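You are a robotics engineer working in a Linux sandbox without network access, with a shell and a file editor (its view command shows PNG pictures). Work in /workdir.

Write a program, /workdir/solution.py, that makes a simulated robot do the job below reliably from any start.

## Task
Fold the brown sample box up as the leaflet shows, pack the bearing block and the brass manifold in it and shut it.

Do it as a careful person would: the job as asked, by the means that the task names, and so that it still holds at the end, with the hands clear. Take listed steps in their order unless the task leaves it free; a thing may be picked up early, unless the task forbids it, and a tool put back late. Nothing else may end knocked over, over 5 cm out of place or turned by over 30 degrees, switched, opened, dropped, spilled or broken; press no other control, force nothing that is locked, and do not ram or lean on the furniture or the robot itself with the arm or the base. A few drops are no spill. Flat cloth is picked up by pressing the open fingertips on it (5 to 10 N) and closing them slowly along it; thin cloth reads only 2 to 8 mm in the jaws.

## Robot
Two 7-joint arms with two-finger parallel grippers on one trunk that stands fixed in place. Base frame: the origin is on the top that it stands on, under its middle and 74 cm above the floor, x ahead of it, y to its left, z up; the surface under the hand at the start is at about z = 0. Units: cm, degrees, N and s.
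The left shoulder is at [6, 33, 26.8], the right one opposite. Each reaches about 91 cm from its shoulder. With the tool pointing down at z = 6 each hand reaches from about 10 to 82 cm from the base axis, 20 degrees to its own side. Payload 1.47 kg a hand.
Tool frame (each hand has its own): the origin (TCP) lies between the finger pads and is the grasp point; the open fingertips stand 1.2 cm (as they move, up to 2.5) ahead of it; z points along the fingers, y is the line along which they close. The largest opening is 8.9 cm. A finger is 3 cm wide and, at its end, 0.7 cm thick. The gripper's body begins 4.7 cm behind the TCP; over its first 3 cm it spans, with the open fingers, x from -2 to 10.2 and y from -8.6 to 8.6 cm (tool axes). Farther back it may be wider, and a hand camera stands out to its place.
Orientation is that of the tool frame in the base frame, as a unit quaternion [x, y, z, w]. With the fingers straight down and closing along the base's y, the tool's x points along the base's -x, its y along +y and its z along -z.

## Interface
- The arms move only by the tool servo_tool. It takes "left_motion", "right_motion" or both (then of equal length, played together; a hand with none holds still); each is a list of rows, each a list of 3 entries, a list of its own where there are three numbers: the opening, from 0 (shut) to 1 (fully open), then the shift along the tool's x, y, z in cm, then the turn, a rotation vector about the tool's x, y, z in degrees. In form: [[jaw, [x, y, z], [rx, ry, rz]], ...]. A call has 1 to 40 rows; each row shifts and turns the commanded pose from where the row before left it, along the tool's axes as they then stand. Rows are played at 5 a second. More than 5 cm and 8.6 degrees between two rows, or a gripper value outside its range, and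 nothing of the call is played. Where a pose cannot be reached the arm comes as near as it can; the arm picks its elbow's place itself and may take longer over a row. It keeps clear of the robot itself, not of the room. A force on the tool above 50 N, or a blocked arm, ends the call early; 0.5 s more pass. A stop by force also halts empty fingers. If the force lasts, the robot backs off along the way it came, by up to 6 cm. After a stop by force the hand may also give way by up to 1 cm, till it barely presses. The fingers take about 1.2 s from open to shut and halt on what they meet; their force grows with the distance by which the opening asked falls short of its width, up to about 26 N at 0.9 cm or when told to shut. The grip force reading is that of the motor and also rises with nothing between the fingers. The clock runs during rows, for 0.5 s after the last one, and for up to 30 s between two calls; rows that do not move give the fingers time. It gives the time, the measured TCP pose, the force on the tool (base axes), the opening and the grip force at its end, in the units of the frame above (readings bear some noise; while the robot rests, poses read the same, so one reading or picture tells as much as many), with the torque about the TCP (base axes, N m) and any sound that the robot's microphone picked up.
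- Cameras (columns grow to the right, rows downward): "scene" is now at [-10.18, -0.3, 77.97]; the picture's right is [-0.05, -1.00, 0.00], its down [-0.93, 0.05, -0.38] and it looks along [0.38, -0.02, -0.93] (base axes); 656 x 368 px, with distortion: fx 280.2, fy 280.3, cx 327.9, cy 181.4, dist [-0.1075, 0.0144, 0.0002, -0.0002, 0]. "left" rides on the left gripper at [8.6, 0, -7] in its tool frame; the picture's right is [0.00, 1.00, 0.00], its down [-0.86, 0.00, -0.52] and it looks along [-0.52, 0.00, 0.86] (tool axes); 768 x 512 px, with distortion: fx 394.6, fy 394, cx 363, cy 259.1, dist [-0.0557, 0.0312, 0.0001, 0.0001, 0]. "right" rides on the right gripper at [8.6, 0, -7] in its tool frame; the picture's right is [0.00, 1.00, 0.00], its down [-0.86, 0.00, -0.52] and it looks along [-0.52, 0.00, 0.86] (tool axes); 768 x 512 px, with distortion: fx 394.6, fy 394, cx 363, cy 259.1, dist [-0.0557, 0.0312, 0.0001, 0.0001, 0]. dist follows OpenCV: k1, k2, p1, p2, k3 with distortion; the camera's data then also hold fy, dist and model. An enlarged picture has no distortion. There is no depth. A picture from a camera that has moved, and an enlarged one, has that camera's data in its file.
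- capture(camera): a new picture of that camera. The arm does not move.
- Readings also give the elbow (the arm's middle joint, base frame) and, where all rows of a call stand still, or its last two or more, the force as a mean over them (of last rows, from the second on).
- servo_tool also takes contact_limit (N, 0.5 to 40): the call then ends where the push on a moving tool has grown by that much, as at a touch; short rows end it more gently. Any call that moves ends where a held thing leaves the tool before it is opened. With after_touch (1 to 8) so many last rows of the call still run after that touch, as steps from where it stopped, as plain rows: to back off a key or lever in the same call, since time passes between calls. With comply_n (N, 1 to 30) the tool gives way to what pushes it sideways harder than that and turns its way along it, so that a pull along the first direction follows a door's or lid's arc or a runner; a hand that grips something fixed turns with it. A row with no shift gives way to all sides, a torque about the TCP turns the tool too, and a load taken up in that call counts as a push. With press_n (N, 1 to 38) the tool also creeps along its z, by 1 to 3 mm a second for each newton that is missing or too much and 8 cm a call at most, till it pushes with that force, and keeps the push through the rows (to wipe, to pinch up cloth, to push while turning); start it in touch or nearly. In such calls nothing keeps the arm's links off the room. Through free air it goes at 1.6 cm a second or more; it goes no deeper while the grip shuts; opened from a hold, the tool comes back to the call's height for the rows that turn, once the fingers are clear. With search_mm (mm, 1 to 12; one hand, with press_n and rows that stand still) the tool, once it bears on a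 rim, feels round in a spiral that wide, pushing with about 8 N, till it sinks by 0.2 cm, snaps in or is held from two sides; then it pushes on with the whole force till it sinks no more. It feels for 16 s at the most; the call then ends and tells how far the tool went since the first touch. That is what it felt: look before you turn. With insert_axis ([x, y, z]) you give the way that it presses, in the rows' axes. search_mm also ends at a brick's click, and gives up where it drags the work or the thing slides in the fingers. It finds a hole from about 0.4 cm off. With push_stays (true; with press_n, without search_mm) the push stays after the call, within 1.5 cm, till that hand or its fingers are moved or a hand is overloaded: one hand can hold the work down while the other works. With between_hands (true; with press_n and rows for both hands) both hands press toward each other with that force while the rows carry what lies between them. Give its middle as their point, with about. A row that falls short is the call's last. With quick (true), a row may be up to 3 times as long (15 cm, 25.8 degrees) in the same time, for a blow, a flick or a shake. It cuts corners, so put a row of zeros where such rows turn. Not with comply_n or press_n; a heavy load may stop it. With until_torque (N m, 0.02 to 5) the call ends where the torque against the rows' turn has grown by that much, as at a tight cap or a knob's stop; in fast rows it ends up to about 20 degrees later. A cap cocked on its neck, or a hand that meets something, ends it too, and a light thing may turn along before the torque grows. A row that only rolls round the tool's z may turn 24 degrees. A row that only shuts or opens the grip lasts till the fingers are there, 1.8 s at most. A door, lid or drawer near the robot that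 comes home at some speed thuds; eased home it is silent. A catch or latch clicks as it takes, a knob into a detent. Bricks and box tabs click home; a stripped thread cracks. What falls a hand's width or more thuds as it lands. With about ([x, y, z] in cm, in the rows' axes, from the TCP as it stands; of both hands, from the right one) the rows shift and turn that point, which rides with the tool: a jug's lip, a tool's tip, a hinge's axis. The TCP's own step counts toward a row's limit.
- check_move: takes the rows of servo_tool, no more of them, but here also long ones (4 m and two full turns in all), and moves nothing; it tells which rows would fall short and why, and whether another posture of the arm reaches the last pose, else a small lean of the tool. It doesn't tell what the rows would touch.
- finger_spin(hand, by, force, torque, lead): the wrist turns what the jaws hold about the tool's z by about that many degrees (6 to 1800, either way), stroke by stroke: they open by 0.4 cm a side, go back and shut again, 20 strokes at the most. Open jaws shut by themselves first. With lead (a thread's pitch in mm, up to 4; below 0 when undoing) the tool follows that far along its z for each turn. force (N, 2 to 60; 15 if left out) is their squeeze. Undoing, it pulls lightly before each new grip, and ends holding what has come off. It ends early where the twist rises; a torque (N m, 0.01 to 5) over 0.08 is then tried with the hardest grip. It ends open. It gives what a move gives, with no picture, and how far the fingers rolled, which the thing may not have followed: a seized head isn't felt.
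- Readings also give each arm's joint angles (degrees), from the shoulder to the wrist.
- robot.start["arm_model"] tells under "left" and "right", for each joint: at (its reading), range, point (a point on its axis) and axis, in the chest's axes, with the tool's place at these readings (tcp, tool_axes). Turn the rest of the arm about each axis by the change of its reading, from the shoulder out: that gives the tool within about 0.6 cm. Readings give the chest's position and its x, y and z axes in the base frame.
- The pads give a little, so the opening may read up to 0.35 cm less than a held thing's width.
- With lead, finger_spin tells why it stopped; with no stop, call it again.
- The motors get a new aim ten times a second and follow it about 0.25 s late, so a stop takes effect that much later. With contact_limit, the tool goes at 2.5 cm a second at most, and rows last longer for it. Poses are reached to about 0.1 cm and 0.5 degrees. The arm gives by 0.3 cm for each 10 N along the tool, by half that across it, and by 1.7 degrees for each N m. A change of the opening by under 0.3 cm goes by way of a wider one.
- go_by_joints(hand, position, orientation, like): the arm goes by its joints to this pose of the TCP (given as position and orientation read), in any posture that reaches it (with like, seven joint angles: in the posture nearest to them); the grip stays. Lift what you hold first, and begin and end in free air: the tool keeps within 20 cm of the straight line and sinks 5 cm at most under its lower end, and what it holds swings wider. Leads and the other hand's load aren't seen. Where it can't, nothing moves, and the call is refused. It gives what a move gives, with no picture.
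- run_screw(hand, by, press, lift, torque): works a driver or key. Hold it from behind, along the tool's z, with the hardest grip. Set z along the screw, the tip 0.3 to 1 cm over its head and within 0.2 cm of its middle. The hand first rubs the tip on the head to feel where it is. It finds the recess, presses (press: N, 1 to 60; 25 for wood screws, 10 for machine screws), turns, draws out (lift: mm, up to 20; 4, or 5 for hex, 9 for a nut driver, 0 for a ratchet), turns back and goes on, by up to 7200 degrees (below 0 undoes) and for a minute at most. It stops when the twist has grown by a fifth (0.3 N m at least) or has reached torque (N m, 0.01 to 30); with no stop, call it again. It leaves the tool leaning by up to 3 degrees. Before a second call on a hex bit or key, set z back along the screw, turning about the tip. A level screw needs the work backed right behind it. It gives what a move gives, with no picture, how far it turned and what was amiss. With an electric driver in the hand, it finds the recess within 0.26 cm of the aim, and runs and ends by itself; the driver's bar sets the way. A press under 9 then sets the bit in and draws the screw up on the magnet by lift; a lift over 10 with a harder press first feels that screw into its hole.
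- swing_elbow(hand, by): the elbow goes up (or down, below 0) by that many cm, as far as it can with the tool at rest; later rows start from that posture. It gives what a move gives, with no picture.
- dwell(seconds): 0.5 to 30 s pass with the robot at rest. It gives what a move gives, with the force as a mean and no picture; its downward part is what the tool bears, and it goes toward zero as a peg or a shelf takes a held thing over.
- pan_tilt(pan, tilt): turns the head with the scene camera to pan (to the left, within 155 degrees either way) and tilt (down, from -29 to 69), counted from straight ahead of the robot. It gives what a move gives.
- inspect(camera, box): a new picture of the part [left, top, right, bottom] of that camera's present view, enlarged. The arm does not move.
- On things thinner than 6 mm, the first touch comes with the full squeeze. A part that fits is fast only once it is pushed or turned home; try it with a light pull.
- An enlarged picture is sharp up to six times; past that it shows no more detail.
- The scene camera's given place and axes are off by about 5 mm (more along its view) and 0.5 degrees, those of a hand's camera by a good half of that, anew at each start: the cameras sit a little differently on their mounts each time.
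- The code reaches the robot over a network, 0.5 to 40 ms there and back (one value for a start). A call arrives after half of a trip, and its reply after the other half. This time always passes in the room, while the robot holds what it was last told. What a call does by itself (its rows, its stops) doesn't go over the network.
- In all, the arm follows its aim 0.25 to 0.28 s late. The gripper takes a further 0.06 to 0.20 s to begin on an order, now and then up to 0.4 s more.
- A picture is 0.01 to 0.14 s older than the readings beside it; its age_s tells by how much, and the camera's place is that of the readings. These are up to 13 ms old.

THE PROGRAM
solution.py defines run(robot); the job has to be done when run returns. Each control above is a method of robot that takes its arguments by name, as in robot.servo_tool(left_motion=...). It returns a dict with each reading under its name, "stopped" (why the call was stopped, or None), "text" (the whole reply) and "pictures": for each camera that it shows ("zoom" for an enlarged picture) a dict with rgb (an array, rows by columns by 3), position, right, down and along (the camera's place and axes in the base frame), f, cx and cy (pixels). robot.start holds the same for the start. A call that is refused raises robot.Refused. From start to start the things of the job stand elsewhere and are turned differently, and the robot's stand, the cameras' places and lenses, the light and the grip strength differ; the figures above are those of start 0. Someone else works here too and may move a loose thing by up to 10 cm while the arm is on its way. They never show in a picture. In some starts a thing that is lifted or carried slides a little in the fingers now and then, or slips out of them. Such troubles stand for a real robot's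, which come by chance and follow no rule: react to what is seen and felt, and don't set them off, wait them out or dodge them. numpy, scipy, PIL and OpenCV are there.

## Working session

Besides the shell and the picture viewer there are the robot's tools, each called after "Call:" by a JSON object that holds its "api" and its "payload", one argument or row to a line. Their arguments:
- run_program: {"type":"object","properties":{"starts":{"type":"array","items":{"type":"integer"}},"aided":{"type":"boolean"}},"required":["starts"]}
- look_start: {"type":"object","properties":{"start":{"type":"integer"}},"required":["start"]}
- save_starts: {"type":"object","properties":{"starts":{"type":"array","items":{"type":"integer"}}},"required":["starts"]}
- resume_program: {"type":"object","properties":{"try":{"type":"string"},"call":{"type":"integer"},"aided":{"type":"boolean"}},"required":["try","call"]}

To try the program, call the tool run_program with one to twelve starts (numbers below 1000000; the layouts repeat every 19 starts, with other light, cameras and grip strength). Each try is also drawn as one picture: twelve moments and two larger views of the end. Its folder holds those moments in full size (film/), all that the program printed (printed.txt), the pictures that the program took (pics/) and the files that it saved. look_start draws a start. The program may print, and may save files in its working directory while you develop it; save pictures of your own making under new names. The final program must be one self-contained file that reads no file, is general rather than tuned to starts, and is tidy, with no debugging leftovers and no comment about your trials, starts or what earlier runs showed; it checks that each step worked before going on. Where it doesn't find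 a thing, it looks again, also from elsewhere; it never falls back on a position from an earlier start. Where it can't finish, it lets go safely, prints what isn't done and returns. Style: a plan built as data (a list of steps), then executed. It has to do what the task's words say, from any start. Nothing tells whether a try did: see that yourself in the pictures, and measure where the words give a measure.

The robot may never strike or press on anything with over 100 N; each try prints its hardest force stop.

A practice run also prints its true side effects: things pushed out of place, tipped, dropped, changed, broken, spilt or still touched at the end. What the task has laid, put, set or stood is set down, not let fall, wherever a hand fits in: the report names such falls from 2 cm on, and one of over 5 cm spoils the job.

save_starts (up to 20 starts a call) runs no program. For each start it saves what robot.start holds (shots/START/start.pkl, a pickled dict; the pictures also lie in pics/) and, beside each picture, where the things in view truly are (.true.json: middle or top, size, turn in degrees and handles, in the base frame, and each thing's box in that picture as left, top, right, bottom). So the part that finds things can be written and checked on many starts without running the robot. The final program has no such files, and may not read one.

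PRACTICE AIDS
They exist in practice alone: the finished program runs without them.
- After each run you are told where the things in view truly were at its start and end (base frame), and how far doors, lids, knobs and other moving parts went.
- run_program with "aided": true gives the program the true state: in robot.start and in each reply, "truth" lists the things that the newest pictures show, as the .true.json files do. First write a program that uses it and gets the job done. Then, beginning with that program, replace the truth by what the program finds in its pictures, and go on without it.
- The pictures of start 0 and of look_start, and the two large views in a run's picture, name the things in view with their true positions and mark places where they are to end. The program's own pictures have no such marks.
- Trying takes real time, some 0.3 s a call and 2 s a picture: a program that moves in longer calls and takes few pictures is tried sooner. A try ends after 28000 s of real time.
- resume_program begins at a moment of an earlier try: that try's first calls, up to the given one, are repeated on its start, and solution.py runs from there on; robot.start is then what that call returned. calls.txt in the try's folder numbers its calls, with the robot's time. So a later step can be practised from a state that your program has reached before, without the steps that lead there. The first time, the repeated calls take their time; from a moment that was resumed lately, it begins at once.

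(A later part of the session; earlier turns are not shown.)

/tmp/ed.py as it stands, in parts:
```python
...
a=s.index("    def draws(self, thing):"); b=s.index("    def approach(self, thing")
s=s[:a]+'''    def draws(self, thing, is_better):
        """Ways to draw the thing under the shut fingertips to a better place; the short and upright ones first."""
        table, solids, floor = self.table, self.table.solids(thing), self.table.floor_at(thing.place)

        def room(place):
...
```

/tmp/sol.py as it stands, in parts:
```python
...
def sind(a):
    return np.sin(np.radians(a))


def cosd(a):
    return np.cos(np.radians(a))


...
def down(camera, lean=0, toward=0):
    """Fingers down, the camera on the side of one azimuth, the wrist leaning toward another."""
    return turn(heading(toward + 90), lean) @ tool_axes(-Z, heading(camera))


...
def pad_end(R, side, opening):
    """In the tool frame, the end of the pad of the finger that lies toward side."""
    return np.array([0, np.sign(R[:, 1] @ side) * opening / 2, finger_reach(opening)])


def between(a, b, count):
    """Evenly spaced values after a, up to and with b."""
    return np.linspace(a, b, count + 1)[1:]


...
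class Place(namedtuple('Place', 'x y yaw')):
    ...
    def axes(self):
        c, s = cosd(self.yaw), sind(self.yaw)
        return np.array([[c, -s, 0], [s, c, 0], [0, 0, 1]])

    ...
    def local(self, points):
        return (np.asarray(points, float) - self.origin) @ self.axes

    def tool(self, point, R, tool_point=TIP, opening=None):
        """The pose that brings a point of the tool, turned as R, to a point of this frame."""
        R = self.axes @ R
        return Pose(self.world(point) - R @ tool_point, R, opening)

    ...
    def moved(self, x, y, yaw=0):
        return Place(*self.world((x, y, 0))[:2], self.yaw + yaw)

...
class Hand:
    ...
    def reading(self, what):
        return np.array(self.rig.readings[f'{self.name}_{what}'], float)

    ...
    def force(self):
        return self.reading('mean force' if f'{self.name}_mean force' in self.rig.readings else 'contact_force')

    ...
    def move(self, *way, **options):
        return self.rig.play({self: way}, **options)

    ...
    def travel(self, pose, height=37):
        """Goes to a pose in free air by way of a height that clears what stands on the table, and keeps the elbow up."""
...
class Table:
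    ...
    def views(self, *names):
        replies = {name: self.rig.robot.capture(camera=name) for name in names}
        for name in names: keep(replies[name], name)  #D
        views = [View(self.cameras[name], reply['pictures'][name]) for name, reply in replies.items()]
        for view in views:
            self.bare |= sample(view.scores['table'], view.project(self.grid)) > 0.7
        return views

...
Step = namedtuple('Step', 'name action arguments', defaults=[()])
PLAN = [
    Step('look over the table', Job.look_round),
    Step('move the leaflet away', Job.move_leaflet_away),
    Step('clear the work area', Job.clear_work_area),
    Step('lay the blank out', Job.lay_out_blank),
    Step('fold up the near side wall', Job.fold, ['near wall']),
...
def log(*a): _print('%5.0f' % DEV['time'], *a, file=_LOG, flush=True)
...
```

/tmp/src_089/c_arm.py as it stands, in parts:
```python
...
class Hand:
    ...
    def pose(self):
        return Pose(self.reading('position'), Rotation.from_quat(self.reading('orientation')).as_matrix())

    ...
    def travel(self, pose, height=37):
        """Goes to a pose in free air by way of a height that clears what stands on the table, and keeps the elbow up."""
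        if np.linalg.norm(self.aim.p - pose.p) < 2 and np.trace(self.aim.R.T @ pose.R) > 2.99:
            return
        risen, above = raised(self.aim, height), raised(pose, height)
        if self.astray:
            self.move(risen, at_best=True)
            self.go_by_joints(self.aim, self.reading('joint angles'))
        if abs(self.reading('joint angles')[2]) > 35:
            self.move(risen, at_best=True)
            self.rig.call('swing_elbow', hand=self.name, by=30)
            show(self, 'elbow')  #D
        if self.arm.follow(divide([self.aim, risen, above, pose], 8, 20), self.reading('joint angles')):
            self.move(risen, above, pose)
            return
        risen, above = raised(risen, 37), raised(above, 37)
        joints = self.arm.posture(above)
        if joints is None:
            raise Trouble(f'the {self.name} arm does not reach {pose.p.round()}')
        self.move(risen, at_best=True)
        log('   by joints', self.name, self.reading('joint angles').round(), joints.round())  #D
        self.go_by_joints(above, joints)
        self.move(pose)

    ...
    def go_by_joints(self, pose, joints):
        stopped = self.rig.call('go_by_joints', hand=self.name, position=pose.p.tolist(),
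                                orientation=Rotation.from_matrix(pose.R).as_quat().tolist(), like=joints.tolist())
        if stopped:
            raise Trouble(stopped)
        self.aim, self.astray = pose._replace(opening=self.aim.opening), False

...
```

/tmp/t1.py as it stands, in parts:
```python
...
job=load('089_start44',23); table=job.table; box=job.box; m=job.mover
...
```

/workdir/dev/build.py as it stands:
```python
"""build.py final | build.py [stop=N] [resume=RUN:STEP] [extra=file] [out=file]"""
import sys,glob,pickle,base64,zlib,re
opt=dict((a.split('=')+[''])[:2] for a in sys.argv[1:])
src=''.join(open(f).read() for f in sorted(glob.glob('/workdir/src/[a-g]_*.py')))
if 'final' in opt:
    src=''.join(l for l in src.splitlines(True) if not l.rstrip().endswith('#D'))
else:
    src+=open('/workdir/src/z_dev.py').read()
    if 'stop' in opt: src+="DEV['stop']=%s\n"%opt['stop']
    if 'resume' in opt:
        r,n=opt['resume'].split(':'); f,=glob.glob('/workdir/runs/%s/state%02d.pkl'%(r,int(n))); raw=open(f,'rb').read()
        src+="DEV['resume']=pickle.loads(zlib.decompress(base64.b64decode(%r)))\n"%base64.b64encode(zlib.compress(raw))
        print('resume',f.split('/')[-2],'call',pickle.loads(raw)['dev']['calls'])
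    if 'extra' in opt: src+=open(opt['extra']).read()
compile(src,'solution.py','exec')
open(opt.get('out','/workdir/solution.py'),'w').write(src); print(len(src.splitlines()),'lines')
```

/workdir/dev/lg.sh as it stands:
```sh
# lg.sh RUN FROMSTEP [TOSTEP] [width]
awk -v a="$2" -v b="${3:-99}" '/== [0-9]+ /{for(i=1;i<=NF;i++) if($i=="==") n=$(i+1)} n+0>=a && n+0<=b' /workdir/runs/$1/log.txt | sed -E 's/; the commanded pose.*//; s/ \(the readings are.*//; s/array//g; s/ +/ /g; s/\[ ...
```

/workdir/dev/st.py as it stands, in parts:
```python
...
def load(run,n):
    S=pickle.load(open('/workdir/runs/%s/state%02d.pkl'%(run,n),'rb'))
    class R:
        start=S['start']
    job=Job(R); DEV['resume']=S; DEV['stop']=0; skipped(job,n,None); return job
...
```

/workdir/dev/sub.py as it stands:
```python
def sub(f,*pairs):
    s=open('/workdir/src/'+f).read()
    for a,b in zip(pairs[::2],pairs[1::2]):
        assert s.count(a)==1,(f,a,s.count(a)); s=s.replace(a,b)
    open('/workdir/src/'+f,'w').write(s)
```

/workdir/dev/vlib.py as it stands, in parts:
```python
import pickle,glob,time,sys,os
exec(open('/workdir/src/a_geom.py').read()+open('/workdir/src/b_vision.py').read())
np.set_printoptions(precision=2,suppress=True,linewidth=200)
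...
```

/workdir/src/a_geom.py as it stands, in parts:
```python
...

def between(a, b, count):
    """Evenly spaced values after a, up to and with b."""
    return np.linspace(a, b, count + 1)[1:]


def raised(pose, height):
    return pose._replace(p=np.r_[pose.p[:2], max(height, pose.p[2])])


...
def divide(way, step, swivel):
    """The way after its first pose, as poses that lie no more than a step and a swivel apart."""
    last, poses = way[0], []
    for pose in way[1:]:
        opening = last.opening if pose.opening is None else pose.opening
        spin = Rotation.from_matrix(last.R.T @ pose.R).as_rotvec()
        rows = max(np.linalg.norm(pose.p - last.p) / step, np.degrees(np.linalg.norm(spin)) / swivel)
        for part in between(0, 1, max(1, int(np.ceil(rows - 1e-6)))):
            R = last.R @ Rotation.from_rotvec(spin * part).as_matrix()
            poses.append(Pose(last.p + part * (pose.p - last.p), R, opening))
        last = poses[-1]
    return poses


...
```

```bash
cd /workdir; python - <<'E'
import pickle
for r,ks in (('090_start58',(115,116,117,118,119,120)),('090_start57',(89,90,91)),('087_start41',(121,122,123,124,125))):
  for k in ks:
    d=pickle.load(open('runs/%s/p%02d.pkl'%(r,k),'rb')); T=d['truth']
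    print(r,k,d['camera'],{n:(T[n].get('now'),T[n]['centre']) for n in ('box back wall','box lid','box lid flap') if n in T}, T.get('box',{}).get('centre'), T.get('box',{}).get('yaw'))
E
python - <<'E'
import cv2,numpy as np
ims=[cv2.imread('/workdir/runs/090_start58/p%d.png'%k) for k in (116,119)]
cv2.imwrite('/workdir/v/a.png',np.hstack(ims))
E
```

```text
090_start58 115 left {'box back wall': (31.6, [24.1, -5.3, 0.1]), 'box lid': (0.1, [23.9, 5.1, 0.1]), 'box lid flap': (0.2, [23.8, 15.0, 0.2])} [24.2, -15.0, 4.4] 1.0
090_start58 116 left {'box back wall': (31.6, [24.1, -5.3, 0.1]), 'box lid': (0.1, [23.9, 5.1, 0.1]), 'box lid flap': (0.2, [23.8, 15.0, 0.2])} [24.2, -15.0, 4.4] 1.0
090_start58 117 left {'box lid': (-0.3, [23.9, 5.1, 0.2]), 'box lid flap': (0.1, [23.8, 15.0, 0.2])} [24.2, -15.1, 4.4] 1.0
090_start58 118 right {'box lid': (-0.3, [23.9, 5.1, 0.2]), 'box lid flap': (0.1, [23.8, 15.0, 0.2])} [24.2, -15.1, 4.4] 1.0
090_start58 119 left {'box back wall': (31.5, [24.1, -5.3, 0.1]), 'box lid': (0.1, [23.9, 5.1, 0.1]), 'box lid flap': (0.1, [23.8, 15.0, 0.2])} [24.2, -15.1, 4.4] 1.0
090_start58 120 left {'box back wall': (31.5, [24.1, -5.4, 0.2]), 'box lid': (-0.3, [23.9, 5.0, 0.2]), 'box lid flap': (0.1, [23.8, 15.0, 0.2])} [24.2, -15.1, 4.4] 1.0
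090_start57 89 left {'box back wall': (27.8, [26.4, -5.0, 0.1]), 'box lid': (0.1, [26.2, 5.4, 0.1]), 'box lid flap': (0.4, [26.0, 15.3, 0.2])} [26.6, -15.0, 4.0] 1.0
090_start57 90 left {'box back wall': (27.8, [26.4, -5.0, 0.1]), 'box lid': (0.1, [26.2, 5.4, 0.1]), 'box lid flap': (0.4, [26.0, 15.3, 0.2])} [26.6, -15.0, 4.0] 1.0
090_start57 91 left {'box back wall': (27.8, [26.4, -5.0, 0.1]), 'box lid': (0.1, [26.2, 5.4, 0.1]), 'box lid flap': (19.0, [26.0, 15.2, 0.9])} [26.6, -15.0, 4.0] 1.0
087_start41 121 left {'box back wall': (34.5, [24.7, -4.6, 0.1]), 'box lid': (0.1, [24.5, 5.8, 0.1]), 'box lid flap': (0.1, [24.4, 15.7, 0.2])} [24.9, -14.1, 4.8] 1.0
087_start41 122 left {'box back wall': (34.5, [24.7, -4.6, 0.1]), 'box lid': (0.1, [24.5, 5.8, 0.1]), 'box lid flap': (0.1, [24.4, 15.7, 0.2])} [24.9, -14.1, 4.8] 1.0
087_start41 123 left {'box lid': (-0.2, [24.5, 5.7, 0.2]), 'box lid flap': (1.4, [24.3, 15.7, 0.2])} [24.8, -14.2, 4.7] 1.0
087_start41 124 right {'box lid': (-0.2, [24.5, 5.7, 0.2]), 'box lid flap': (1.4, [24.3, 15.7, 0.2])} [24.8, -14.2, 4.7] 1.0
087_start41 125 left {'box back wall': (34.0, [24.7, -4.7, 0.1]), 'box lid': (0.1, [24.5, 5.7, 0.1]), 'box lid flap': (1.4, [24.4, 15.7, 0.2])} [24.8, -14.2, 4.7] 1.0
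```

View /workdir/v/a.png

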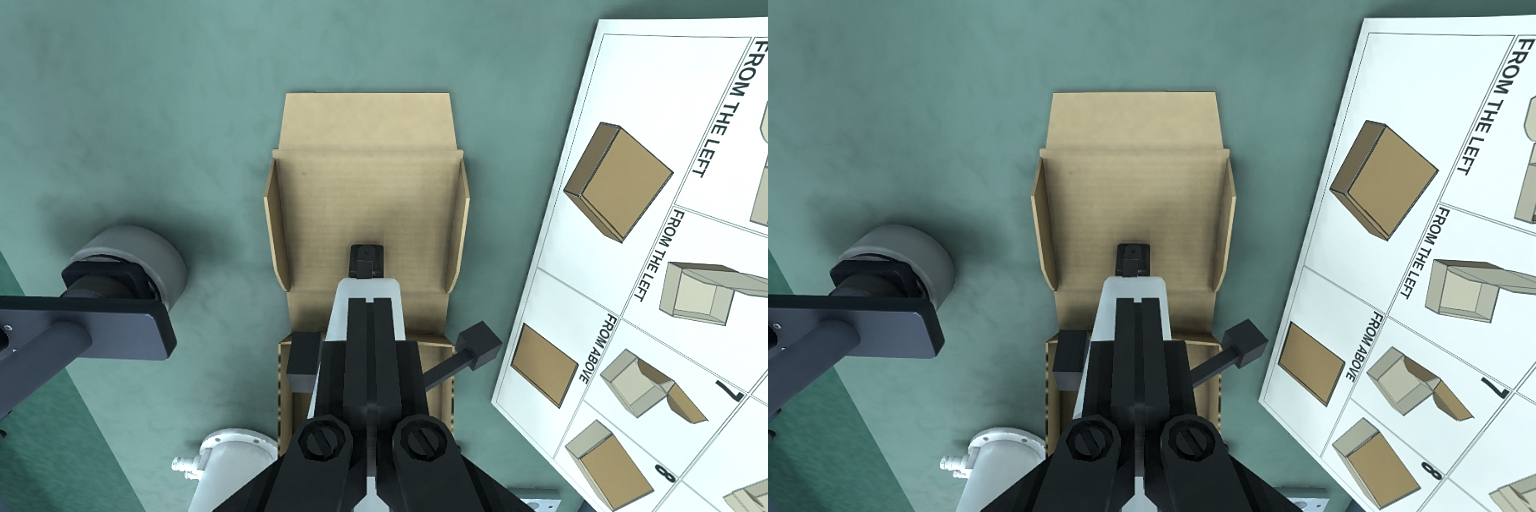

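```bash
cd /workdir; cat > src/x5.py <<'E'

def probe(job, tag, lean=6, opening=4, aside=0, camera=-90, settle=0, low=0.04, slow=False, steps=False):
    hand, length = job.rig.left, 4.5
    hinge = job.box.place.moved(0, 28.9, 90).moved(0, aside)
    R = down(camera, lean)
    def pad_at(out, z): return hinge.tool((out, 0, z), R, pad_end(R, X, opening), opening)
    def say(t):
        p, Rm, _ = hand.pose; e = pad_end(R, X, opening); o = hinge.local(p + Rm @ (e * (1, hand.width / opening, 1))); i = hinge.local(p + Rm @ (e * (1, -hand.width / opening, 1)))
        rv = np.degrees(Rotation.from_matrix(Rm @ hand.aim.R.T).as_rotvec()) @ hinge.axes
        log('  ', t, 'out', o, 'in z %.2f' % i[2], 'rot', rv.round(1), 'F', (hand.force @ hinge.axes).round().astype(int), 'M', (hand.reading('moment') @ hinge.axes), 'w', hand.width, hand.reading('joint angles').round().astype(int), 'R', job.rig.right.force.round())
    log('--', tag)
    hand.travel(pad_at(length + 0.8, 12), 15); hand.move(pad_at(length + 0.8, 3))
    if steps:
        for gap, z in ((0.8, 0.6), (0.7, low), (0.3, low), (0.1, low), (-0.1, low), (-0.3, low), (-0.45, low)):
            hand.move(pad_at(length + gap, z), rest=3); say('gap %.2f' % gap)
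    else:
        if settle: hand.move(pad_at(length + 0.8, 0.6), pad_at(length + 0.7, low), rest=settle); hand.move(pad_at(length - 0.45, low), step=0.15 if slow else 0.6, rest=3)
        else: hand.move(pad_at(length + 0.8, 0.6), *(pad_at(length + gap, low) for gap in (0.7, 0.1, -0.45)), rest=3)
        say('touch')
    push = hand.force @ hinge.axes[:, 0]
    pressed = length - 0.45 - min(0.8, 0.062 * (13 - push))
    hand.move(pad_at(pressed, low), rest=2); say('pressed')
    hand.move(*(pad_at(pressed - (length - 0.7) * (1 - cosd(a)), low + (length - 0.28) * sind(a)) for a in between(0, 9, 2)), rest=3); say('lifted')
    hand.move(pad_at(pressed, low), step=0.4); hand.move(pad_at(length + 0.9, low + 0.1)); hand.move(pad_at(length + 0.9, 12))
    job.table.views('left')

def experiments(job):
    for tag, kw in [('base', {}), ('steps', dict(steps=True)), ('settle', dict(settle=3)), ('slow', dict(settle=3, slow=True)), ('base', {}), ('lean 10', dict(lean=10)), ('lean 3, open 7', dict(lean=3.5, opening=7)),
                    ('open 6', dict(opening=6)), ('aside -3', dict(aside=-3)), ('aside 3', dict(aside=3)), ('base', {})]:
        try: probe(job, tag, **kw)
        except Trouble as t: log('T', t)
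PLAN[18] = Step('probe', experiments)
E
python dev/build.py resume=090_start58:18 stop=19 extra=src/x5.py
```

```text
resume 090_start58 call 476
1976 lines
```

Call:
{"api": "resume_program", "payload": {
  "try": "090_start58",
  "call": 476,
  "aided": true
}}

```text
start 58: the program ran to its end; ended at 939 s after 104 calls; force stops 0; side effects: sb box lid is still touched; picture: runs/091_start58/film.png
truly, at the start (base frame, cm): brown sample box middle [-0.3, -16.4, 0.2], turned -9.0 degrees; bearing block middle [50.4, -42.5, 0.9], turned -180.0 degrees; brown sample box inside top [-0.3, -16.2, 0.3], turned -9.0 degrees; brass manifold middle [28.7, 32.1, 0.9], turned -148.0 degrees; leaflet middle [33.0, -0.2, 13.3], turned -94.0 degrees; stapler arm middle [34.5, -35.9, 4.1], turned to -0.0 degrees (shut 0.0, open 9.0); stapler middle [34.5, -36.0, 1.6], turned 77.0 degrees; brown sample box right back ear middle [12.5, -7.4, 0.2], turned to 0.0 degrees (shut 90.0, open 0.0); brown sample box right lid wing middle [13.1, 3.5, 0.2], turned to 0.0 degrees (shut 90.0, open 0.0); brown sample box right side middle [11.0, -18.1, 0.2], turned to -0.0 degrees (shut 90.0, open 0.0)
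truly, at the end (base frame, cm): brown sample box middle [24.2, -15.1, 4.4], turned 1.0 degrees; brass manifold middle [29.9, 41.9, 0.9], turned -149.0 degrees; brown sample box lid middle [23.9, 5.1, 0.1], turned to 0.1 degrees (shut 90.0, open 0.0); brown sample box back wall middle [24.0, -5.3, 0.1], turned to 31.5 degrees (shut 90.0, open 0.0); brown sample box left lid wing middle [15.7, 5.3, 2.3], turned to 91.2 degrees (shut 90.0, open 0.0); brown sample box right lid wing middle [32.0, 5.5, 2.3], turned to 91.6 degrees (shut 90.0, open 0.0); brown sample box left back ear middle [18.3, -6.8, 2.6], turned to 84.6 degrees (shut 90.0, open 0.0); brown sample box right back ear middle [29.8, -6.7, 2.6], turned to 85.6 degrees (shut 90.0, open 0.0); brown sample box lid flap middle [23.7, 15.0, 0.2], turned to 0.2 degrees (shut 90.0, open 0.0); brown sample box left side middle [15.5, -13.7, 6.8], turned to 88.9 degrees (shut 90.0, open 0.0); brown sample box right side middle [32.8, -13.5, 6.8], turned to 89.7 degrees (shut 90.0, open 0.0); brown sample box wall top middle [24.2, -18.8, 13.3], turned to 83.7 degrees (shut 90.0, open 0.0); brown sample box front wall middle [24.3, -20.6, 11.1], turned to 89.5 degrees (shut 90.0, open 0.0); leaflet middle [49.9, 1.7, 13.3], turned -91.0 degrees; stapler middle [34.5, -36.0, 1.6], turned 77.0 degrees; notebook middle [45.0, 46.0, 0.7], turned -82.0 degrees
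truly, parts that move: stapler arm turns from 0 (shut) to 9 (open) degrees: -0 at the start, -0 to -0 on the way, -0 at the end; brown sample box right back ear turns from 90 (shut) to 0 (open) degrees: 0 at the start, -18.2 to 148.2 on the way, 85.6 at the end; brown sample box right lid wing turns from 90 (shut) to 0 (open) degrees: 0 at the start, 0 to 154.8 on the way, 91.6 at the end; brown sample box right side turns from 90 (shut) to 0 (open) degrees: -0 at the start, -0.1 to 142.9 on the way, 89.7 at the end; brown sample box lid flap turns from 90 (shut) to 0 (open) degrees: 0 at the start, -0.2 to 7.4 on the way, 0.2 at the end; brown sample box lid turns from 90 (shut) to 0 (open) degrees: 0 at the start, -0.4 to 4.2 on the way, 0.1 at the end; brown sample box back wall turns from 90 (shut) to 0 (open) degrees: -0 at the start, -0 to 85.5 on the way, 31.5 at the end; brown sample box left lid wing turns from 90 (shut) to 0 (open) degrees: 0 at the start, 0 to 154.2 on the way, 91.2 at the end
```

```bash
cd /workdir; sh dev/lg.sh 091_start58 18 19 200
```

```text
 822 == 18 probe call 476 real 1248
 822 -- base
 828 touch out [4.37 0.13 0.28] in z 0.64 rot [1.4 -1.1 0.4] F [8 3 12] M [-0.1 -0.47 0.13] w 4.17 [63 -17 -26 175 -8 19 47] R [2. -0. 27.]
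 829 pressed out [4.01 0.03 0.31] in z 0.67 rot [1.3 -1. 0.3] F [8 1 12] M [-0.12 -0.46 0.15] w 4.17 [64 -16 -26 175 -8 18 47] R [1. -0. 28.]
 831 lifted out [3.74 0.05 0.57] in z 0.98 rot [1.5 -0.2 0.] F [0 0 0] M [-0.01 0.04 0.01] w 3.98 [64 -18 -26 175 -7 19 46] R [2. -0. 28.]
 834 -- steps
 836 gap 0.80 out [5.38 -0.02 0.75] in z 1.16 rot [1.5 -0.2 -0.1] F [0 0 0] M [-0. -0.03 -0.03] w 4.0 [60 -21 -27 176 -11 20 45] R [1. -0. 27.]
 838 gap 0.70 out [5.34 -0.11 0.11] in z 0.52 rot [1.4 -0.2 0.] F [0 0 1] M [-0.03 0. -0.04] w 4.0 [61 -18 -28 176 -10 18 44] R [1. -0. 28.]
 839 gap 0.30 out [4.91 -0. 0.11] in z 0.52 rot [1.5 -0.2 0.] F [0 0 0] M [0. 0.03 -0.01] w 4.0 [62 -18 -28 176 -9 18 45] R [1. -0. 28.]
 840 gap 0.10 out [4.72 0.07 0.12] in z 0.53 rot [1.5 -0.2 0.] F [0 0 0] M [0.02 -0.01 -0.01] w 4.0 [63 -18 -28 176 -9 18 45] R [1. -0. 28.]
 842 gap -0.10 out [4.55 0.08 0.12] in z 0.51 rot [1.4 -0.4 0.2] F [2 0 3] M [-0.05 -0.14 0.07] w 4.03 [63 -17 -28 176 -8 18 45] R [1. -0. 28.]
 843 gap -0.30 out [4.41 0.03 0.28] in z 0.65 rot [1.2 -0.8 0.2] F [6 2 10] M [-0.07 -0.37 0.11] w 4.13 [63 -17 -26 175 -9 18 47] R [1. -0. 28.]
 844 gap -0.45 out [4.32 0.04 0.3] in z 0.67 rot [1.2 -0.8 0.3] F [7 0 10] M [-0.12 -0.41 0.1] w 4.13 [63 -17 -26 175 -9 18 47] R [1. -0. 28.]
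 846 pressed out [3.88 0.02 0.33] in z 0.70 rot [1.2 -0.8 0.4] F [6 1 10] M [-0.09 -0.46 0.04] w 4.15 [64 -16 -26 174 -8 18 47] R [1. -0. 28.]
 847 lifted out [3.62 0.11 0.68] in z 1.09 rot [1.5 -0.2 0.] F [0 0 0] M [-0.02 0.04 0.] w 3.98 [64 -18 -27 175 -8 19 46] R [1. -0. 28.]
 850 -- settle
 854 touch out [4.36 0.07 0.31] in z 0.67 rot [1.2 -1. 0.3] F [8 0 12] M [-0.15 -0.49 0.16] w 4.18 [62 -17 -25 175 -8 18 46] R [1. -0. 28.]
 855 pressed out [4.29 0.07 0.28] in z 0.60 rot [1.3 -1.5 0.6] F [12 3 17] M [-0.13 -0.68 0.22] w 4.23 [62 -16 -24 175 -8 19 47] R [1. -0. 27.]
 857 lifted out [3.76 0.09 0.57] in z 0.98 rot [1.5 -0.2 0.] F [0 0 0] M [-0.01 -0.01 -0.02] w 4.0 [63 -18 -26 175 -6 19 45] R [1. -0. 28.]
 860 -- slow
 865 touch out [4.37 0.06 0.28] in z 0.65 rot [1.2 -0.8 0.3] F [7 2 13] M [-0.13 -0.47 0.12] w 4.15 [63 -17 -26 175 -9 18 47] R [1. -1. 27.]
 866 pressed out [4.05 0.05 0.28] in z 0.64 rot [1.2 -1.1 0.4] F [9 1 14] M [-0.12 -0.52 0.14] w 4.2 [64 -16 -26 175 -8 18 47] R [1. -1. 28.]
 868 lifted out [3.82 -0.09 0.57] in z 0.98 rot [1.5 -0.2 0.] F [0 0 0] M [-0. -0.01 -0.02] w 3.98 [64 -18 -27 175 -7 19 46] R [1. -1. 28.]
 871 -- base
 874 touch out [4.36 0.06 0.11] in z 0.48 rot [1.2 -0.8 0.3] F [8 0 11] M [-0.15 -0.44 0.13] w 4.16 [64 -17 -27 175 -9 18 47] R [1. -1. 28.]
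 875 pressed out [4.21 0.03 0.27] in z 0.59 rot [1.1 -1.6 0.5] F [13 3 20] M [-0.18 -0.8 0.24] w 4.27 [63 -16 -26 174 -9 19 48] R [1. -1. 28.]
 877 lifted out [3.72 0.17 0.55] in z 0.96 rot [1.5 -0.2 0.] F [0 0 0] M [-0. -0.04 -0.01] w 4.02 [64 -18 -27 175 -8 19 46] R [1. -0. 28.]
 880 -- lean 10
 882 touch out [4.45 0.07 0.11] in z 0.75 rot [1.5 -1.2 0.2] F [10 1 14] M [-0.18 -0.46 0.18] w 4.19 [65 -19 -33 177 -8 15 43] R [1. -0. 28.]
 884 pressed out [4.35 0.05 0.12] in z 0.78 rot [1.2 -1.1 0.5] F [13 4 17] M [-0.16 -0.63 0.21] w 4.22 [66 -19 -32 177 -8 15 43] R [1. -1. 27.]
 885 lifted out [3.98 0.11 0.55] in z 1.24 rot [1.5 -0. -0.3] F [0 0 0] M [0.01 -0.01 -0.02] w 3.99 [66 -21 -33 177 -8 16 42] R [1. -1. 28.]
 888 -- lean 3, open 7
 892 touch out [4.52 -0.04 0.08] in z 0.39 rot [1.4 -1. 0.3] F [11 -4 6] M [-0.17 -0.4 -0.02] w 7.23 [66 -11 -23 171 -5 18 48] R [1. -1. 28.]
 893 pressed out [4.24 -0.05 0.24] in z 0.60 rot [1.2 -0.6 0.4] F [11 -3 11] M [-0.2 -0.28 0.06] w 7.19 [66 -11 -23 171 -5 18 49] R [1. -2. 26.]
 895 lifted out [3.9 0.11 0.61] in z 1.01 rot [1.6 -0.2 0.1] F [0 0 0] M [-0.03 -0.02 -0.02] w 7.0 [66 -12 -23 171 -4 19 48] R [1. -1. 28.]
 898 -- open 6
 901 touch out [4.52 -0.01 0.07] in z 0.57 rot [1.3 -1.4 0.3] F [8 1 13] M [-0.19 -0.58 0.18] w 6.25 [67 -14 -27 174 -7 17 48] R [1. -0. 28.]
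 902 pressed out [4.33 0.03 0.23] in z 0.72 rot [1.2 -1.7 0.4] F [12 1 18] M [-0.22 -0.91 0.19] w 6.37 [67 -14 -26 173 -7 17 48] R [1. -1. 28.]
 903 lifted out [3.83 0.09 0.52] in z 1.14 rot [1.6 -0.1 -0.1] F [0 0 0] M [-0.02 0. -0.04] w 6.0 [68 -15 -28 174 -5 17 46] R [1. -1. 28.]
 906 -- aside -3
 911 touch out [4.96 0.25 0.01] in z 0.28 rot [1.2 -2.6 1.4] F [20 10 32] M [-0.16 -1.3 0.47] w 4.48 [64 -12 -30 170 -7 19 44] R [1. -1. 28.]
 912 pressed out [4.99 0.25 0.04] in z 0.36 rot [1.2 -1.7 1.] F [11 10 25] M [-0.13 -0.92 0.38] w 4.28 [64 -12 -31 171 -7 18 42] R [1. -1. 28.]
 914 lifted out [4.43 0.11 0.34] in z 0.75 rot [1.4 -0. 0.2] F [0 1 1] M [-0. -0.03 0.] w 4.0 [65 -14 -32 171 -5 18 39] R [0. -0. 28.]
 916 >> stopped in row 1 (left hand): the held thing left the tool
 918 -- aside 3
 924 touch out [4.51 -0.12 0.04] in z 0.40 rot [0.1 -1.2 -0.] F [13 -3 10] M [-0.09 -0.52 -0.04] w 4.22 [71 -23 -37 179 -30 19 65] R [1. -2. 33.]
 925 pressed out [4.49 -0.13 0.05] in z 0.41 rot [0. -1.1 -0.] F [12 -3 8] M [-0.07 -0.49 -0.05] w 4.16 [71 -23 -37 179 -30 19 65] R [1. -2. 32.]
 926 lifted out [4.47 -0.11 0.66] in z 1.04 rot [0. -0.7 -0.1] F [10 -5 0] M [-0.07 -0.24 -0.05] w 4.11 [70 -26 -36 179 -30 21 65] R [1. -3. 33.]
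 929 -- base
 934 touch out [4.51 -0.03 0.06] in z 0.42 rot [0.2 -1.1 0.2] F [11 1 11] M [-0.03 -0.49 0.03] w 4.14 [75 -19 -44 175 -29 18 60] R [1. -3. 33.]
 935 pressed out [4.49 -0.04 0.06] in z 0.40 rot [0.2 -1.4 0.2] F [14 0 10] M [-0.02 -0.58 0.07] w 4.23 [75 -18 -44 174 -28 19 60] R [1. -3. 33.]
 936 lifted out [4.46 -0.04 0.51] in z 0.87 rot [0.1 -1.2 -0.] F [15 -4 1] M [-0.08 -0.37 -0.09] w 4.23 [74 -20 -43 175 -29 20 60] R [2. -3. 33.]
 939 PRINT The box is folded, packed and shut.
 939 END call 580 real 1438
```

```bash
cd /workdir; sh dev/lg.sh 090_start58 15 17 200 | grep -v 'bear \|<[0-9]*>\|\[[0-9]*[lrs]\]'; sh dev/lg.sh 087_start41 16 17 200 | grep -v 'bear \|<[0-9]*>\|\[[0-9]*[lrs]\]'
```

```text
 652 == 15 fold the back wall call 379 real 1041
 659 drag [('left', (0, 27, 0), ([-0.2, -0. , -1.])), ('right', (0, 12.3, 0), ([0., 0., -1.]))] [24.35 -13.56 -0.11]
 670 pressed l tip [26.99 24.36 0.52] err [0.1 -0.07 0.43] F [-6 -1 16] w 0.02 [67 -20 -57 167 -20 36 29]
 670 pressed r tip [26.51 9.76 0.27] err [-0.11 0.02 0.32] F [-2 -5 10] w 0.01 [39 23 25 127 -18 33 78]
 678 >> stopped in row 36 (left hand): F changed by as much as was asked
 678 dragged l tip [24.49 11.38 0.57] err [0. 0. 0.] F [1 0 2] w 0.02 [92 -7 -50 161 8 31 36]
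 678 dragged r tip [24.02 -2.99 0.27] err [0. 0. 0.] F [0 -2 3] w 0.01 [29 3 30 154 -4 23 62]
 679 drag [('left', (0, 27, 0), ([0., 0., -1.])), ('right', (0, 12.3, 0), ([0., 0., -1.]))] [23.86 -16. 0.]
 683 pressed l tip [24.63 13.19 0.25] err [-0.05 0.11 0.3] F [-3 5 13] w 0.02 [78 -12 -36 168 -18 22 59]
 683 pressed r tip [24.63 -1.51 0.27] err [0.02 0.12 0.32] F [-2 -4 12] w 0.01 [27 6 31 150 -8 24 65]
 685 dragged l tip [23.71 10.44 0.24] err [0.1 0.08 0.29] F [2 4 10] w 0.02 [82 -8 -34 166 -13 22 61]
 685 dragged r tip [23.86 -3.9 0.28] err [0.22 0.42 0.33] F [0 5 8] w 0.01 [26 2 32 156 -2 22 60]
 698 by joints left [56. -42. -6. 128. -4. 93. 142.] [-53. -28. 5. 125. 28. 64. -57.]
 712 tray r tip [8.77 1.76 1.78] err [0.13 0.32 0.03] F [0 0 0] w 0.29 [97 -44 -104 167 -24 9 -76]
 718 tray r tip [8.58 9.71 6.86] err [-0.07 -0.07 0.01] F [0 0 1] w 0.29 [96 40 -41 104 -4 86 -37]
 721 tray r tip [8.61 3.97 5.59] err [-0.05 -0.09 -0.11] F [-1 0 -1] w 0.29 [95 -15 -58 153 -22 38 -36]
 726 by joints left [-54. -28. 6. 125. 28. 64. -57.] [45. -42. 1. 129. 1. 93. 137.]
 735 == 16 fold the far wing call 429 real 1158
 754 holds r tip [-0.04 18.98 0.29] err [0.51 0.55 1.44] F [-1 -1 29] w 0.0 [56 8 12 153 47 6 20]
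 758 touch 0.04 l tip [2.49 -0.14 0.35] err [0.47 -0.14 0.18] F [8 3 0] w 4.16 [38 10 2 143 7 32 126]
 760 touch -0.11 l tip [2.48 -0.17 0.18] err [0.46 -0.16 0.15] F [8 -1 0] w 4.12 [38 10 2 143 7 31 125]
 764 lifted l tip [0.88 -0.16 3.58] err [0.58 -0.14 0.36] F [9 0 4] w 4.17 [39 2 3 146 6 36 128]
 777 bent 152.5 l tip [-4.81 -0.09 2.29] err [-0.03 -0.08 0.25] F [1 -1 3] w 4.01 [39 6 3 143 18 48 118]
 789 == 17 fold the near wing call 460 real 1233
 793 touch 0.04 l tip [2.43 -0.02 0.17] err [0.39 -0.02 -0.] F [13 1 2] w 4.26 [43 -14 40 171 12 20 163]
 798 lifted l tip [1.01 -0.04 3.45] err [0.29 -0.05 0.08] F [13 -1 7] w 4.23 [46 -23 34 169 15 30 156]
 810 bent 151.7 l tip [-4.66 0.14 2.25] err [0.1 0.14 0.29] F [1 2 4] w 3.99 [22 -21 56 171 -9 17 175]
 772 == 16 fold the far wing call 456 real 1542
 789 holds r tip [0.04 18.89 0.28] err [0.42 0.54 1.35] F [-1 -1 28] w 0.0 [55 9 11 152 44 7 21]
 793 touch 0.04 l tip [2.57 -0.02 0.27] err [0.54 -0.02 0.1] F [7 0 0] w 4.16 [37 10 2 143 6 31 125]
 798 lifted l tip [0.94 -0.02 3.64] err [0.6 -0.02 0.27] F [9 2 4] w 4.16 [38 2 3 146 6 36 127]
 810 bent 155.2 l tip [-4.71 -0.14 2.13] err [0.1 -0.14 0.22] F [1 0 4] w 3.99 [37 8 3 142 18 49 117]
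 822 == 17 fold the near wing call 485 real 1608
 826 touch 0.04 l tip [2.43 0.11 0.18] err [0.4 0.11 0.01] F [14 0 5] w 4.22 [42 -15 41 171 13 20 161]
 831 lifted l tip [0.98 0.01 3.38] err [0.26 0.02 0.01] F [11 1 5] w 4.2 [47 -24 33 170 15 30 156]
 847 bent 149.6 l tip [-4.69 0.11 2.35] err [-0.09 0.11 0.88] F [1 -1 3] w 3.98 [24 -21 52 171 -5 17 170]
```

```bash
cd /workdir; sh dev/lg.sh 090_start59 22 22 200 | grep -v 'bear ' | head -50; sh dev/lg.sh 090_start60 22 22 200 | grep -v 'bear ' | head -30
```

```text
 892 == 22 shut the box call 481 real 1392
 895 by joints left [-54. -28. 6. 125. 29. 64. -57.] [43. -39. 1. 127. 0. 92. 135.]
 904 elbow r tip [29.59 -13.51 19.55] err [0.03 -0.05 0.] F [0 0 0] w 4.56 [26 -33 12 148 7 65 121]
 906 <105> box (26.1 -16.2 1.2) err -0.00 -0.16 0.2 b=8 l=-12 sh 1.00
 906 <105> box (26.1 -16.2 1.2) err -0.00 -0.16 0.2 sh 1.00
 906 true bearing block -3.0 0.6 1.2 91
 906 true brass manifold 3.6 0.2 1.2 92
 906 <107> box (26.1 -16.2 1.2) err -0.00 -0.15 0.2 b=0 ng=92 fl=48 l=0 sh 1.00
 906 <107> box (26.1 -16.2 1.2) err -0.00 -0.15 0.2 sh 1.00
 906 <109> box (26.1 -16.1 1.2) err -0.00 -0.15 0.2 sh 1.00
 906 <109> box (26.1 -16.1 1.2) err -0.00 -0.15 0.2 sh 1.00
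 909 by joints left [40. -40. 3. 127. 2. 92. 133.] [-53. -28. 5. 125. 28. 64. -57.]
 922 lid r tip [8.23 20.97 1.98] err [0.03 -0.18 -0.05] F [0 0 0] w 0.25 [65 43 -3 89 -15 82 158]
 928 lid r tip [8.2 8.04 13.44] err [-0. -0.08 0.17] F [0 0 -2] w 0.33 [56 -24 -33 160 55 35 67]
 932 lid r tip [8.18 18.19 8.72] err [-0.03 -0.01 0.11] F [1 0 0] w 0.3 [51 8 2 127 -5 49 145]
 938 by joints left [-54. -28. 6. 125. 29. 64. -57.] [43. -39. 1. 127. 0. 92. 135.]
 946 [110l] fg=90 b=16
 946 true bearing block -3.0 0.9 1.2 92
 946 true brass manifold 3.5 0.6 1.2 92
 946 <111> box (26.1 -15.8 1.2) err -0.02 -0.15 0.2 b=15 sh 0.99
 946 <111> box (26.1 -15.8 1.2) err -0.02 -0.15 0.2 sh 0.99
 961 >> stopped in row 30 (left hand): F passed its limit at 60 N
 961 TROUBLE stopped in row 30 (left hand): F passed its limit at 60 N
 961 l tip [1.86 5.02 12.32] err [0. 0. 0.] F [-1 4 4] w 0.01 [137 -10 -77 144 16 15 45]
 961 r tip [1.57 -9.81 3.97] err [0. 0. 0.] F [0 -3 1] w 0.0 [44 -75 -99 170 -54 56 14]
 968 elbow r tip [27.86 -29.59 22.15] err [-0.03 0.02 -0.02] F [1 0 0] w 0.0 [-18 -42 -14 155 28 87 -34]
 975 elbow l tip [27.85 -8.03 21.85] err [-0.01 -0. 0.03] F [0 0 1] w 0.01 [62 -17 -5 141 23 35 41]
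 979 [112l] l=26 b=19
 979 true bearing block -2.6 -0.4 1.2 90
 979 true brass manifold 4.0 -0.9 1.2 90
 979 <113> box (26.5 -17.0 -0.0) err 0.03 -0.17 -0.0 b=20 l=23 sh 0.67
 979 <113> box (26.5 -17.0 -0.0) err 0.03 -0.17 -0.0 sh 1.00
 994 >> stopped in row 31 (left hand): F passed its limit at 60 N
 994 TROUBLE stopped in row 31 (left hand): F passed its limit at 60 N
 994 l tip [1.38 5.09 12.37] err [0. 0. 0.] F [-1 1 1] w 0.05 [110 0 -48 140 37 20 30]
 994 r tip [1. -9.39 3.9] err [0. 0. 0.] F [-1 -3 1] w 0.0 [-6 -16 -14 171 47 51 -58]
 1006 elbow l tip [27.97 -9.21 21.81] err [0.01 -0.01 0.] F [1 1 0] w 0.05 [65 -15 -7 139 21 35 43]
 1009 true bearing block -2.7 -0.0 1.2 89
 1009 true brass manifold 3.9 -0.5 1.2 90
 1009 <115> box (26.8 -17.8 -0.9) err -0.06 -0.16 0.1 sh 0.99
 1009 <115> box (26.8 -17.8 -0.9) err -0.06 -0.21 0.1 sh 0.99
 1024 >> stopped in row 31 (left hand): F passed its limit at 59 N
 1024 TROUBLE stopped in row 31 (left hand): F passed its limit at 59 N
 1024 l tip [1.67 5.25 12.36] err [0. 0. 0.] F [0 3 5] w 0.02 [118 3 -56 137 42 23 25]
 1024 r tip [1.26 -9.5 3.97] err [0. 0. 0.] F [-1 -4 0] w 0.0 [-6 -15 -16 170 46 52 -59]
 1036 elbow l tip [28.66 -9.89 21.85] err [0. -0.01 0.04] F [1 0 0] w 0.02 [78 -14 -20 137 17 35 44]
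 1040 [116l] ng=90
 1040 true bearing block -2.7 -0.1 1.2 89
 1040 true brass manifold 3.9 -0.6 1.2 89
 1040 <117> box (27.1 -18.3 -1.1) err 0.03 0.23 -0.1 sh 1.00
 994 == 22 shut the box call 567 real 1745
 996 by joints left [-54. -28. 6. 125. 28. 64. -57.] [46. -41. 1. 129. 1. 93. 138.]
 1009 <137> box (24.0 -16.4 1.0) err -0.01 -0.15 -0.0 b=7 l=-9 sh 1.00
 1009 <137> box (24.0 -16.4 1.0) err -0.01 -0.15 -0.0 sh 1.00
 1009 true bearing block -3.1 0.1 1.2 -89
 1009 true brass manifold 3.5 0.4 1.2 -89
 1009 <139> box (24.0 -16.5 1.1) err -0.00 -0.15 0.1 b=0 fg=90 ng=90 l=0 sh 1.00
 1009 <139> box (24.0 -16.5 1.0) err -0.00 -0.15 0.0 sh 1.00
 1009 <141> box (24.0 -16.5 1.0) err -0.01 -0.16 0.0 sh 1.00
 1009 <141> box (24.0 -16.5 1.0) err -0.01 -0.16 0.0 sh 1.00
 1012 by joints left [42. -41. 3. 128. 2. 93. 136.] [-53. -28. 5. 125. 28. 64. -57.]
 1025 lid r tip [8.19 21.06 2.1] err [-0.02 -0.09 0.09] F [0 0 0] w 0.28 [42 45 30 91 -33 88 172]
 1031 lid r tip [8.25 8.1 13.37] err [0.05 -0.02 0.1] F [0 0 -2] w 0.28 [16 -24 6 162 68 48 59]
 1034 lid r tip [8.26 18.24 8.72] err [0.06 0.02 0.11] F [-1 0 -1] w 0.28 [10 8 46 130 -12 49 152]
 1039 by joints left [-54. -28. 6. 125. 29. 64. -57.] [47. -41. 1. 128. 1. 93. 138.]
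 1046 elbow r tip [29.57 5.7 24.07] err [-0.04 0.05 0.07] F [0 0 0] w 2.99 [16 -6 42 116 4 68 54]
 1050 [142l] fg=90 b=18
 1050 true bearing block -3.1 0.2 1.2 -89
 1050 true brass manifold 3.5 0.5 1.2 -89
 1050 <143> box (24.0 -16.4 0.8) err 0.03 -0.26 -0.2 b=16 sh 0.99
 1050 <143> box (24.0 -16.4 0.8) err 0.03 -0.26 -0.2 sh 0.99
 1068 swung l tip [3.39 2.46 8.59] err [0.01 -0.02 0.04] F [1 0 2] w 0.01 [176 -20 -115 136 -24 17 79]
 1068 swung r tip [3.49 -11.01 3.89] err [0.12 -0.03 0.02] F [0 0 1] w 0.0 [40 -38 -78 172 0 40 -28]
 1075 [144r] fl=54 l=64 fbe=90 b=90 nbe=90
 1075 true bearing block -3.1 -0.3 1.2 -89
 1075 true brass manifold 3.5 0.0 1.2 -89
 1078 tucked l tip [3.36 4.08 5.61] err [-0.01 0.09 -0.06] F [0 1 0] w 8.86 [176 -27 -128 141 -65 -3 107]
 1078 tucked r tip [3.36 -6.59 6.62] err [-0.03 -0.02 0.15] F [1 -2 1] w 0.0 [31 -44 -32 178 -3 39 8]
 1078 [146r] fl=114 l=71 b=85
 1078 true bearing block -3.1 -0.2 1.2 -89
```

```bash
cd /workdir; cp -r src /tmp/src_090; python - <<'E'
exec(open('dev/sub.py').read())
sub('a_geom.py', '''def between(a, b, count):''', '''def apart(a, b):
    """The distance and the angle between two poses."""
    return np.linalg.norm(a.p - b.p), np.degrees(Rotation.from_matrix(a.R.T @ b.R).magnitude())


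def between(a, b, count):''',
'''        rows = max(np.linalg.norm(pose.p - last.p) / step, np.degrees(np.linalg.norm(spin)) / swivel)
''','''        rows = np.divide(apart(last, pose), (step, swivel)).max()
''')
sub('c_arm.py', '''        if np.linalg.norm(self.aim.p - pose.p) < 2 and np.trace(self.aim.R.T @ pose.R) > 2.99:
            return
        risen, above = raised(self.aim, height), raised(pose, height)
        if self.astray:
            self.move(risen, at_best=True)
            self.go_by_joints(self.aim, self.reading('joint angles'))
''','''        there = np.less(apart(self.aim, pose), (2, 6)).all()
        risen, above = raised(self.aim, 0 if there else height), raised(pose, height)
        self.move(risen, at_best=True) if self.astray else None
        self.true_up()
        if there:
            return
''')
E
grep -n "astray" src/*.py; cat dev/sub.py
```

```text
src/c_arm.py:127:    """One arm with its gripper; aim is the pose that it was last told, and astray whether a stop has made that unsure."""
src/c_arm.py:134:        self.loaded, self.astray = False, True
src/c_arm.py:164:        self.aim, self.astray = self.pose._replace(opening=self.aim.opening), True
src/c_arm.py:186:        self.move(risen, at_best=True) if self.astray else None
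src/c_arm.py:216:        self.aim, self.astray = pose._replace(opening=self.aim.opening), False
src/z_dev.py:51:        for h, a in zip(rig.hands, S['aims']): h.aim = Pose(*a); h.astray = False
def sub(f,*pairs):
    s=open('/workdir/src/'+f).read()
    for a,b in zip(pairs[::2],pairs[1::2]):
        assert s.count(a)==1,(f,a,s.count(a)); s=s.replace(a,b)
    open('/workdir/src/'+f,'w').write(s)
```

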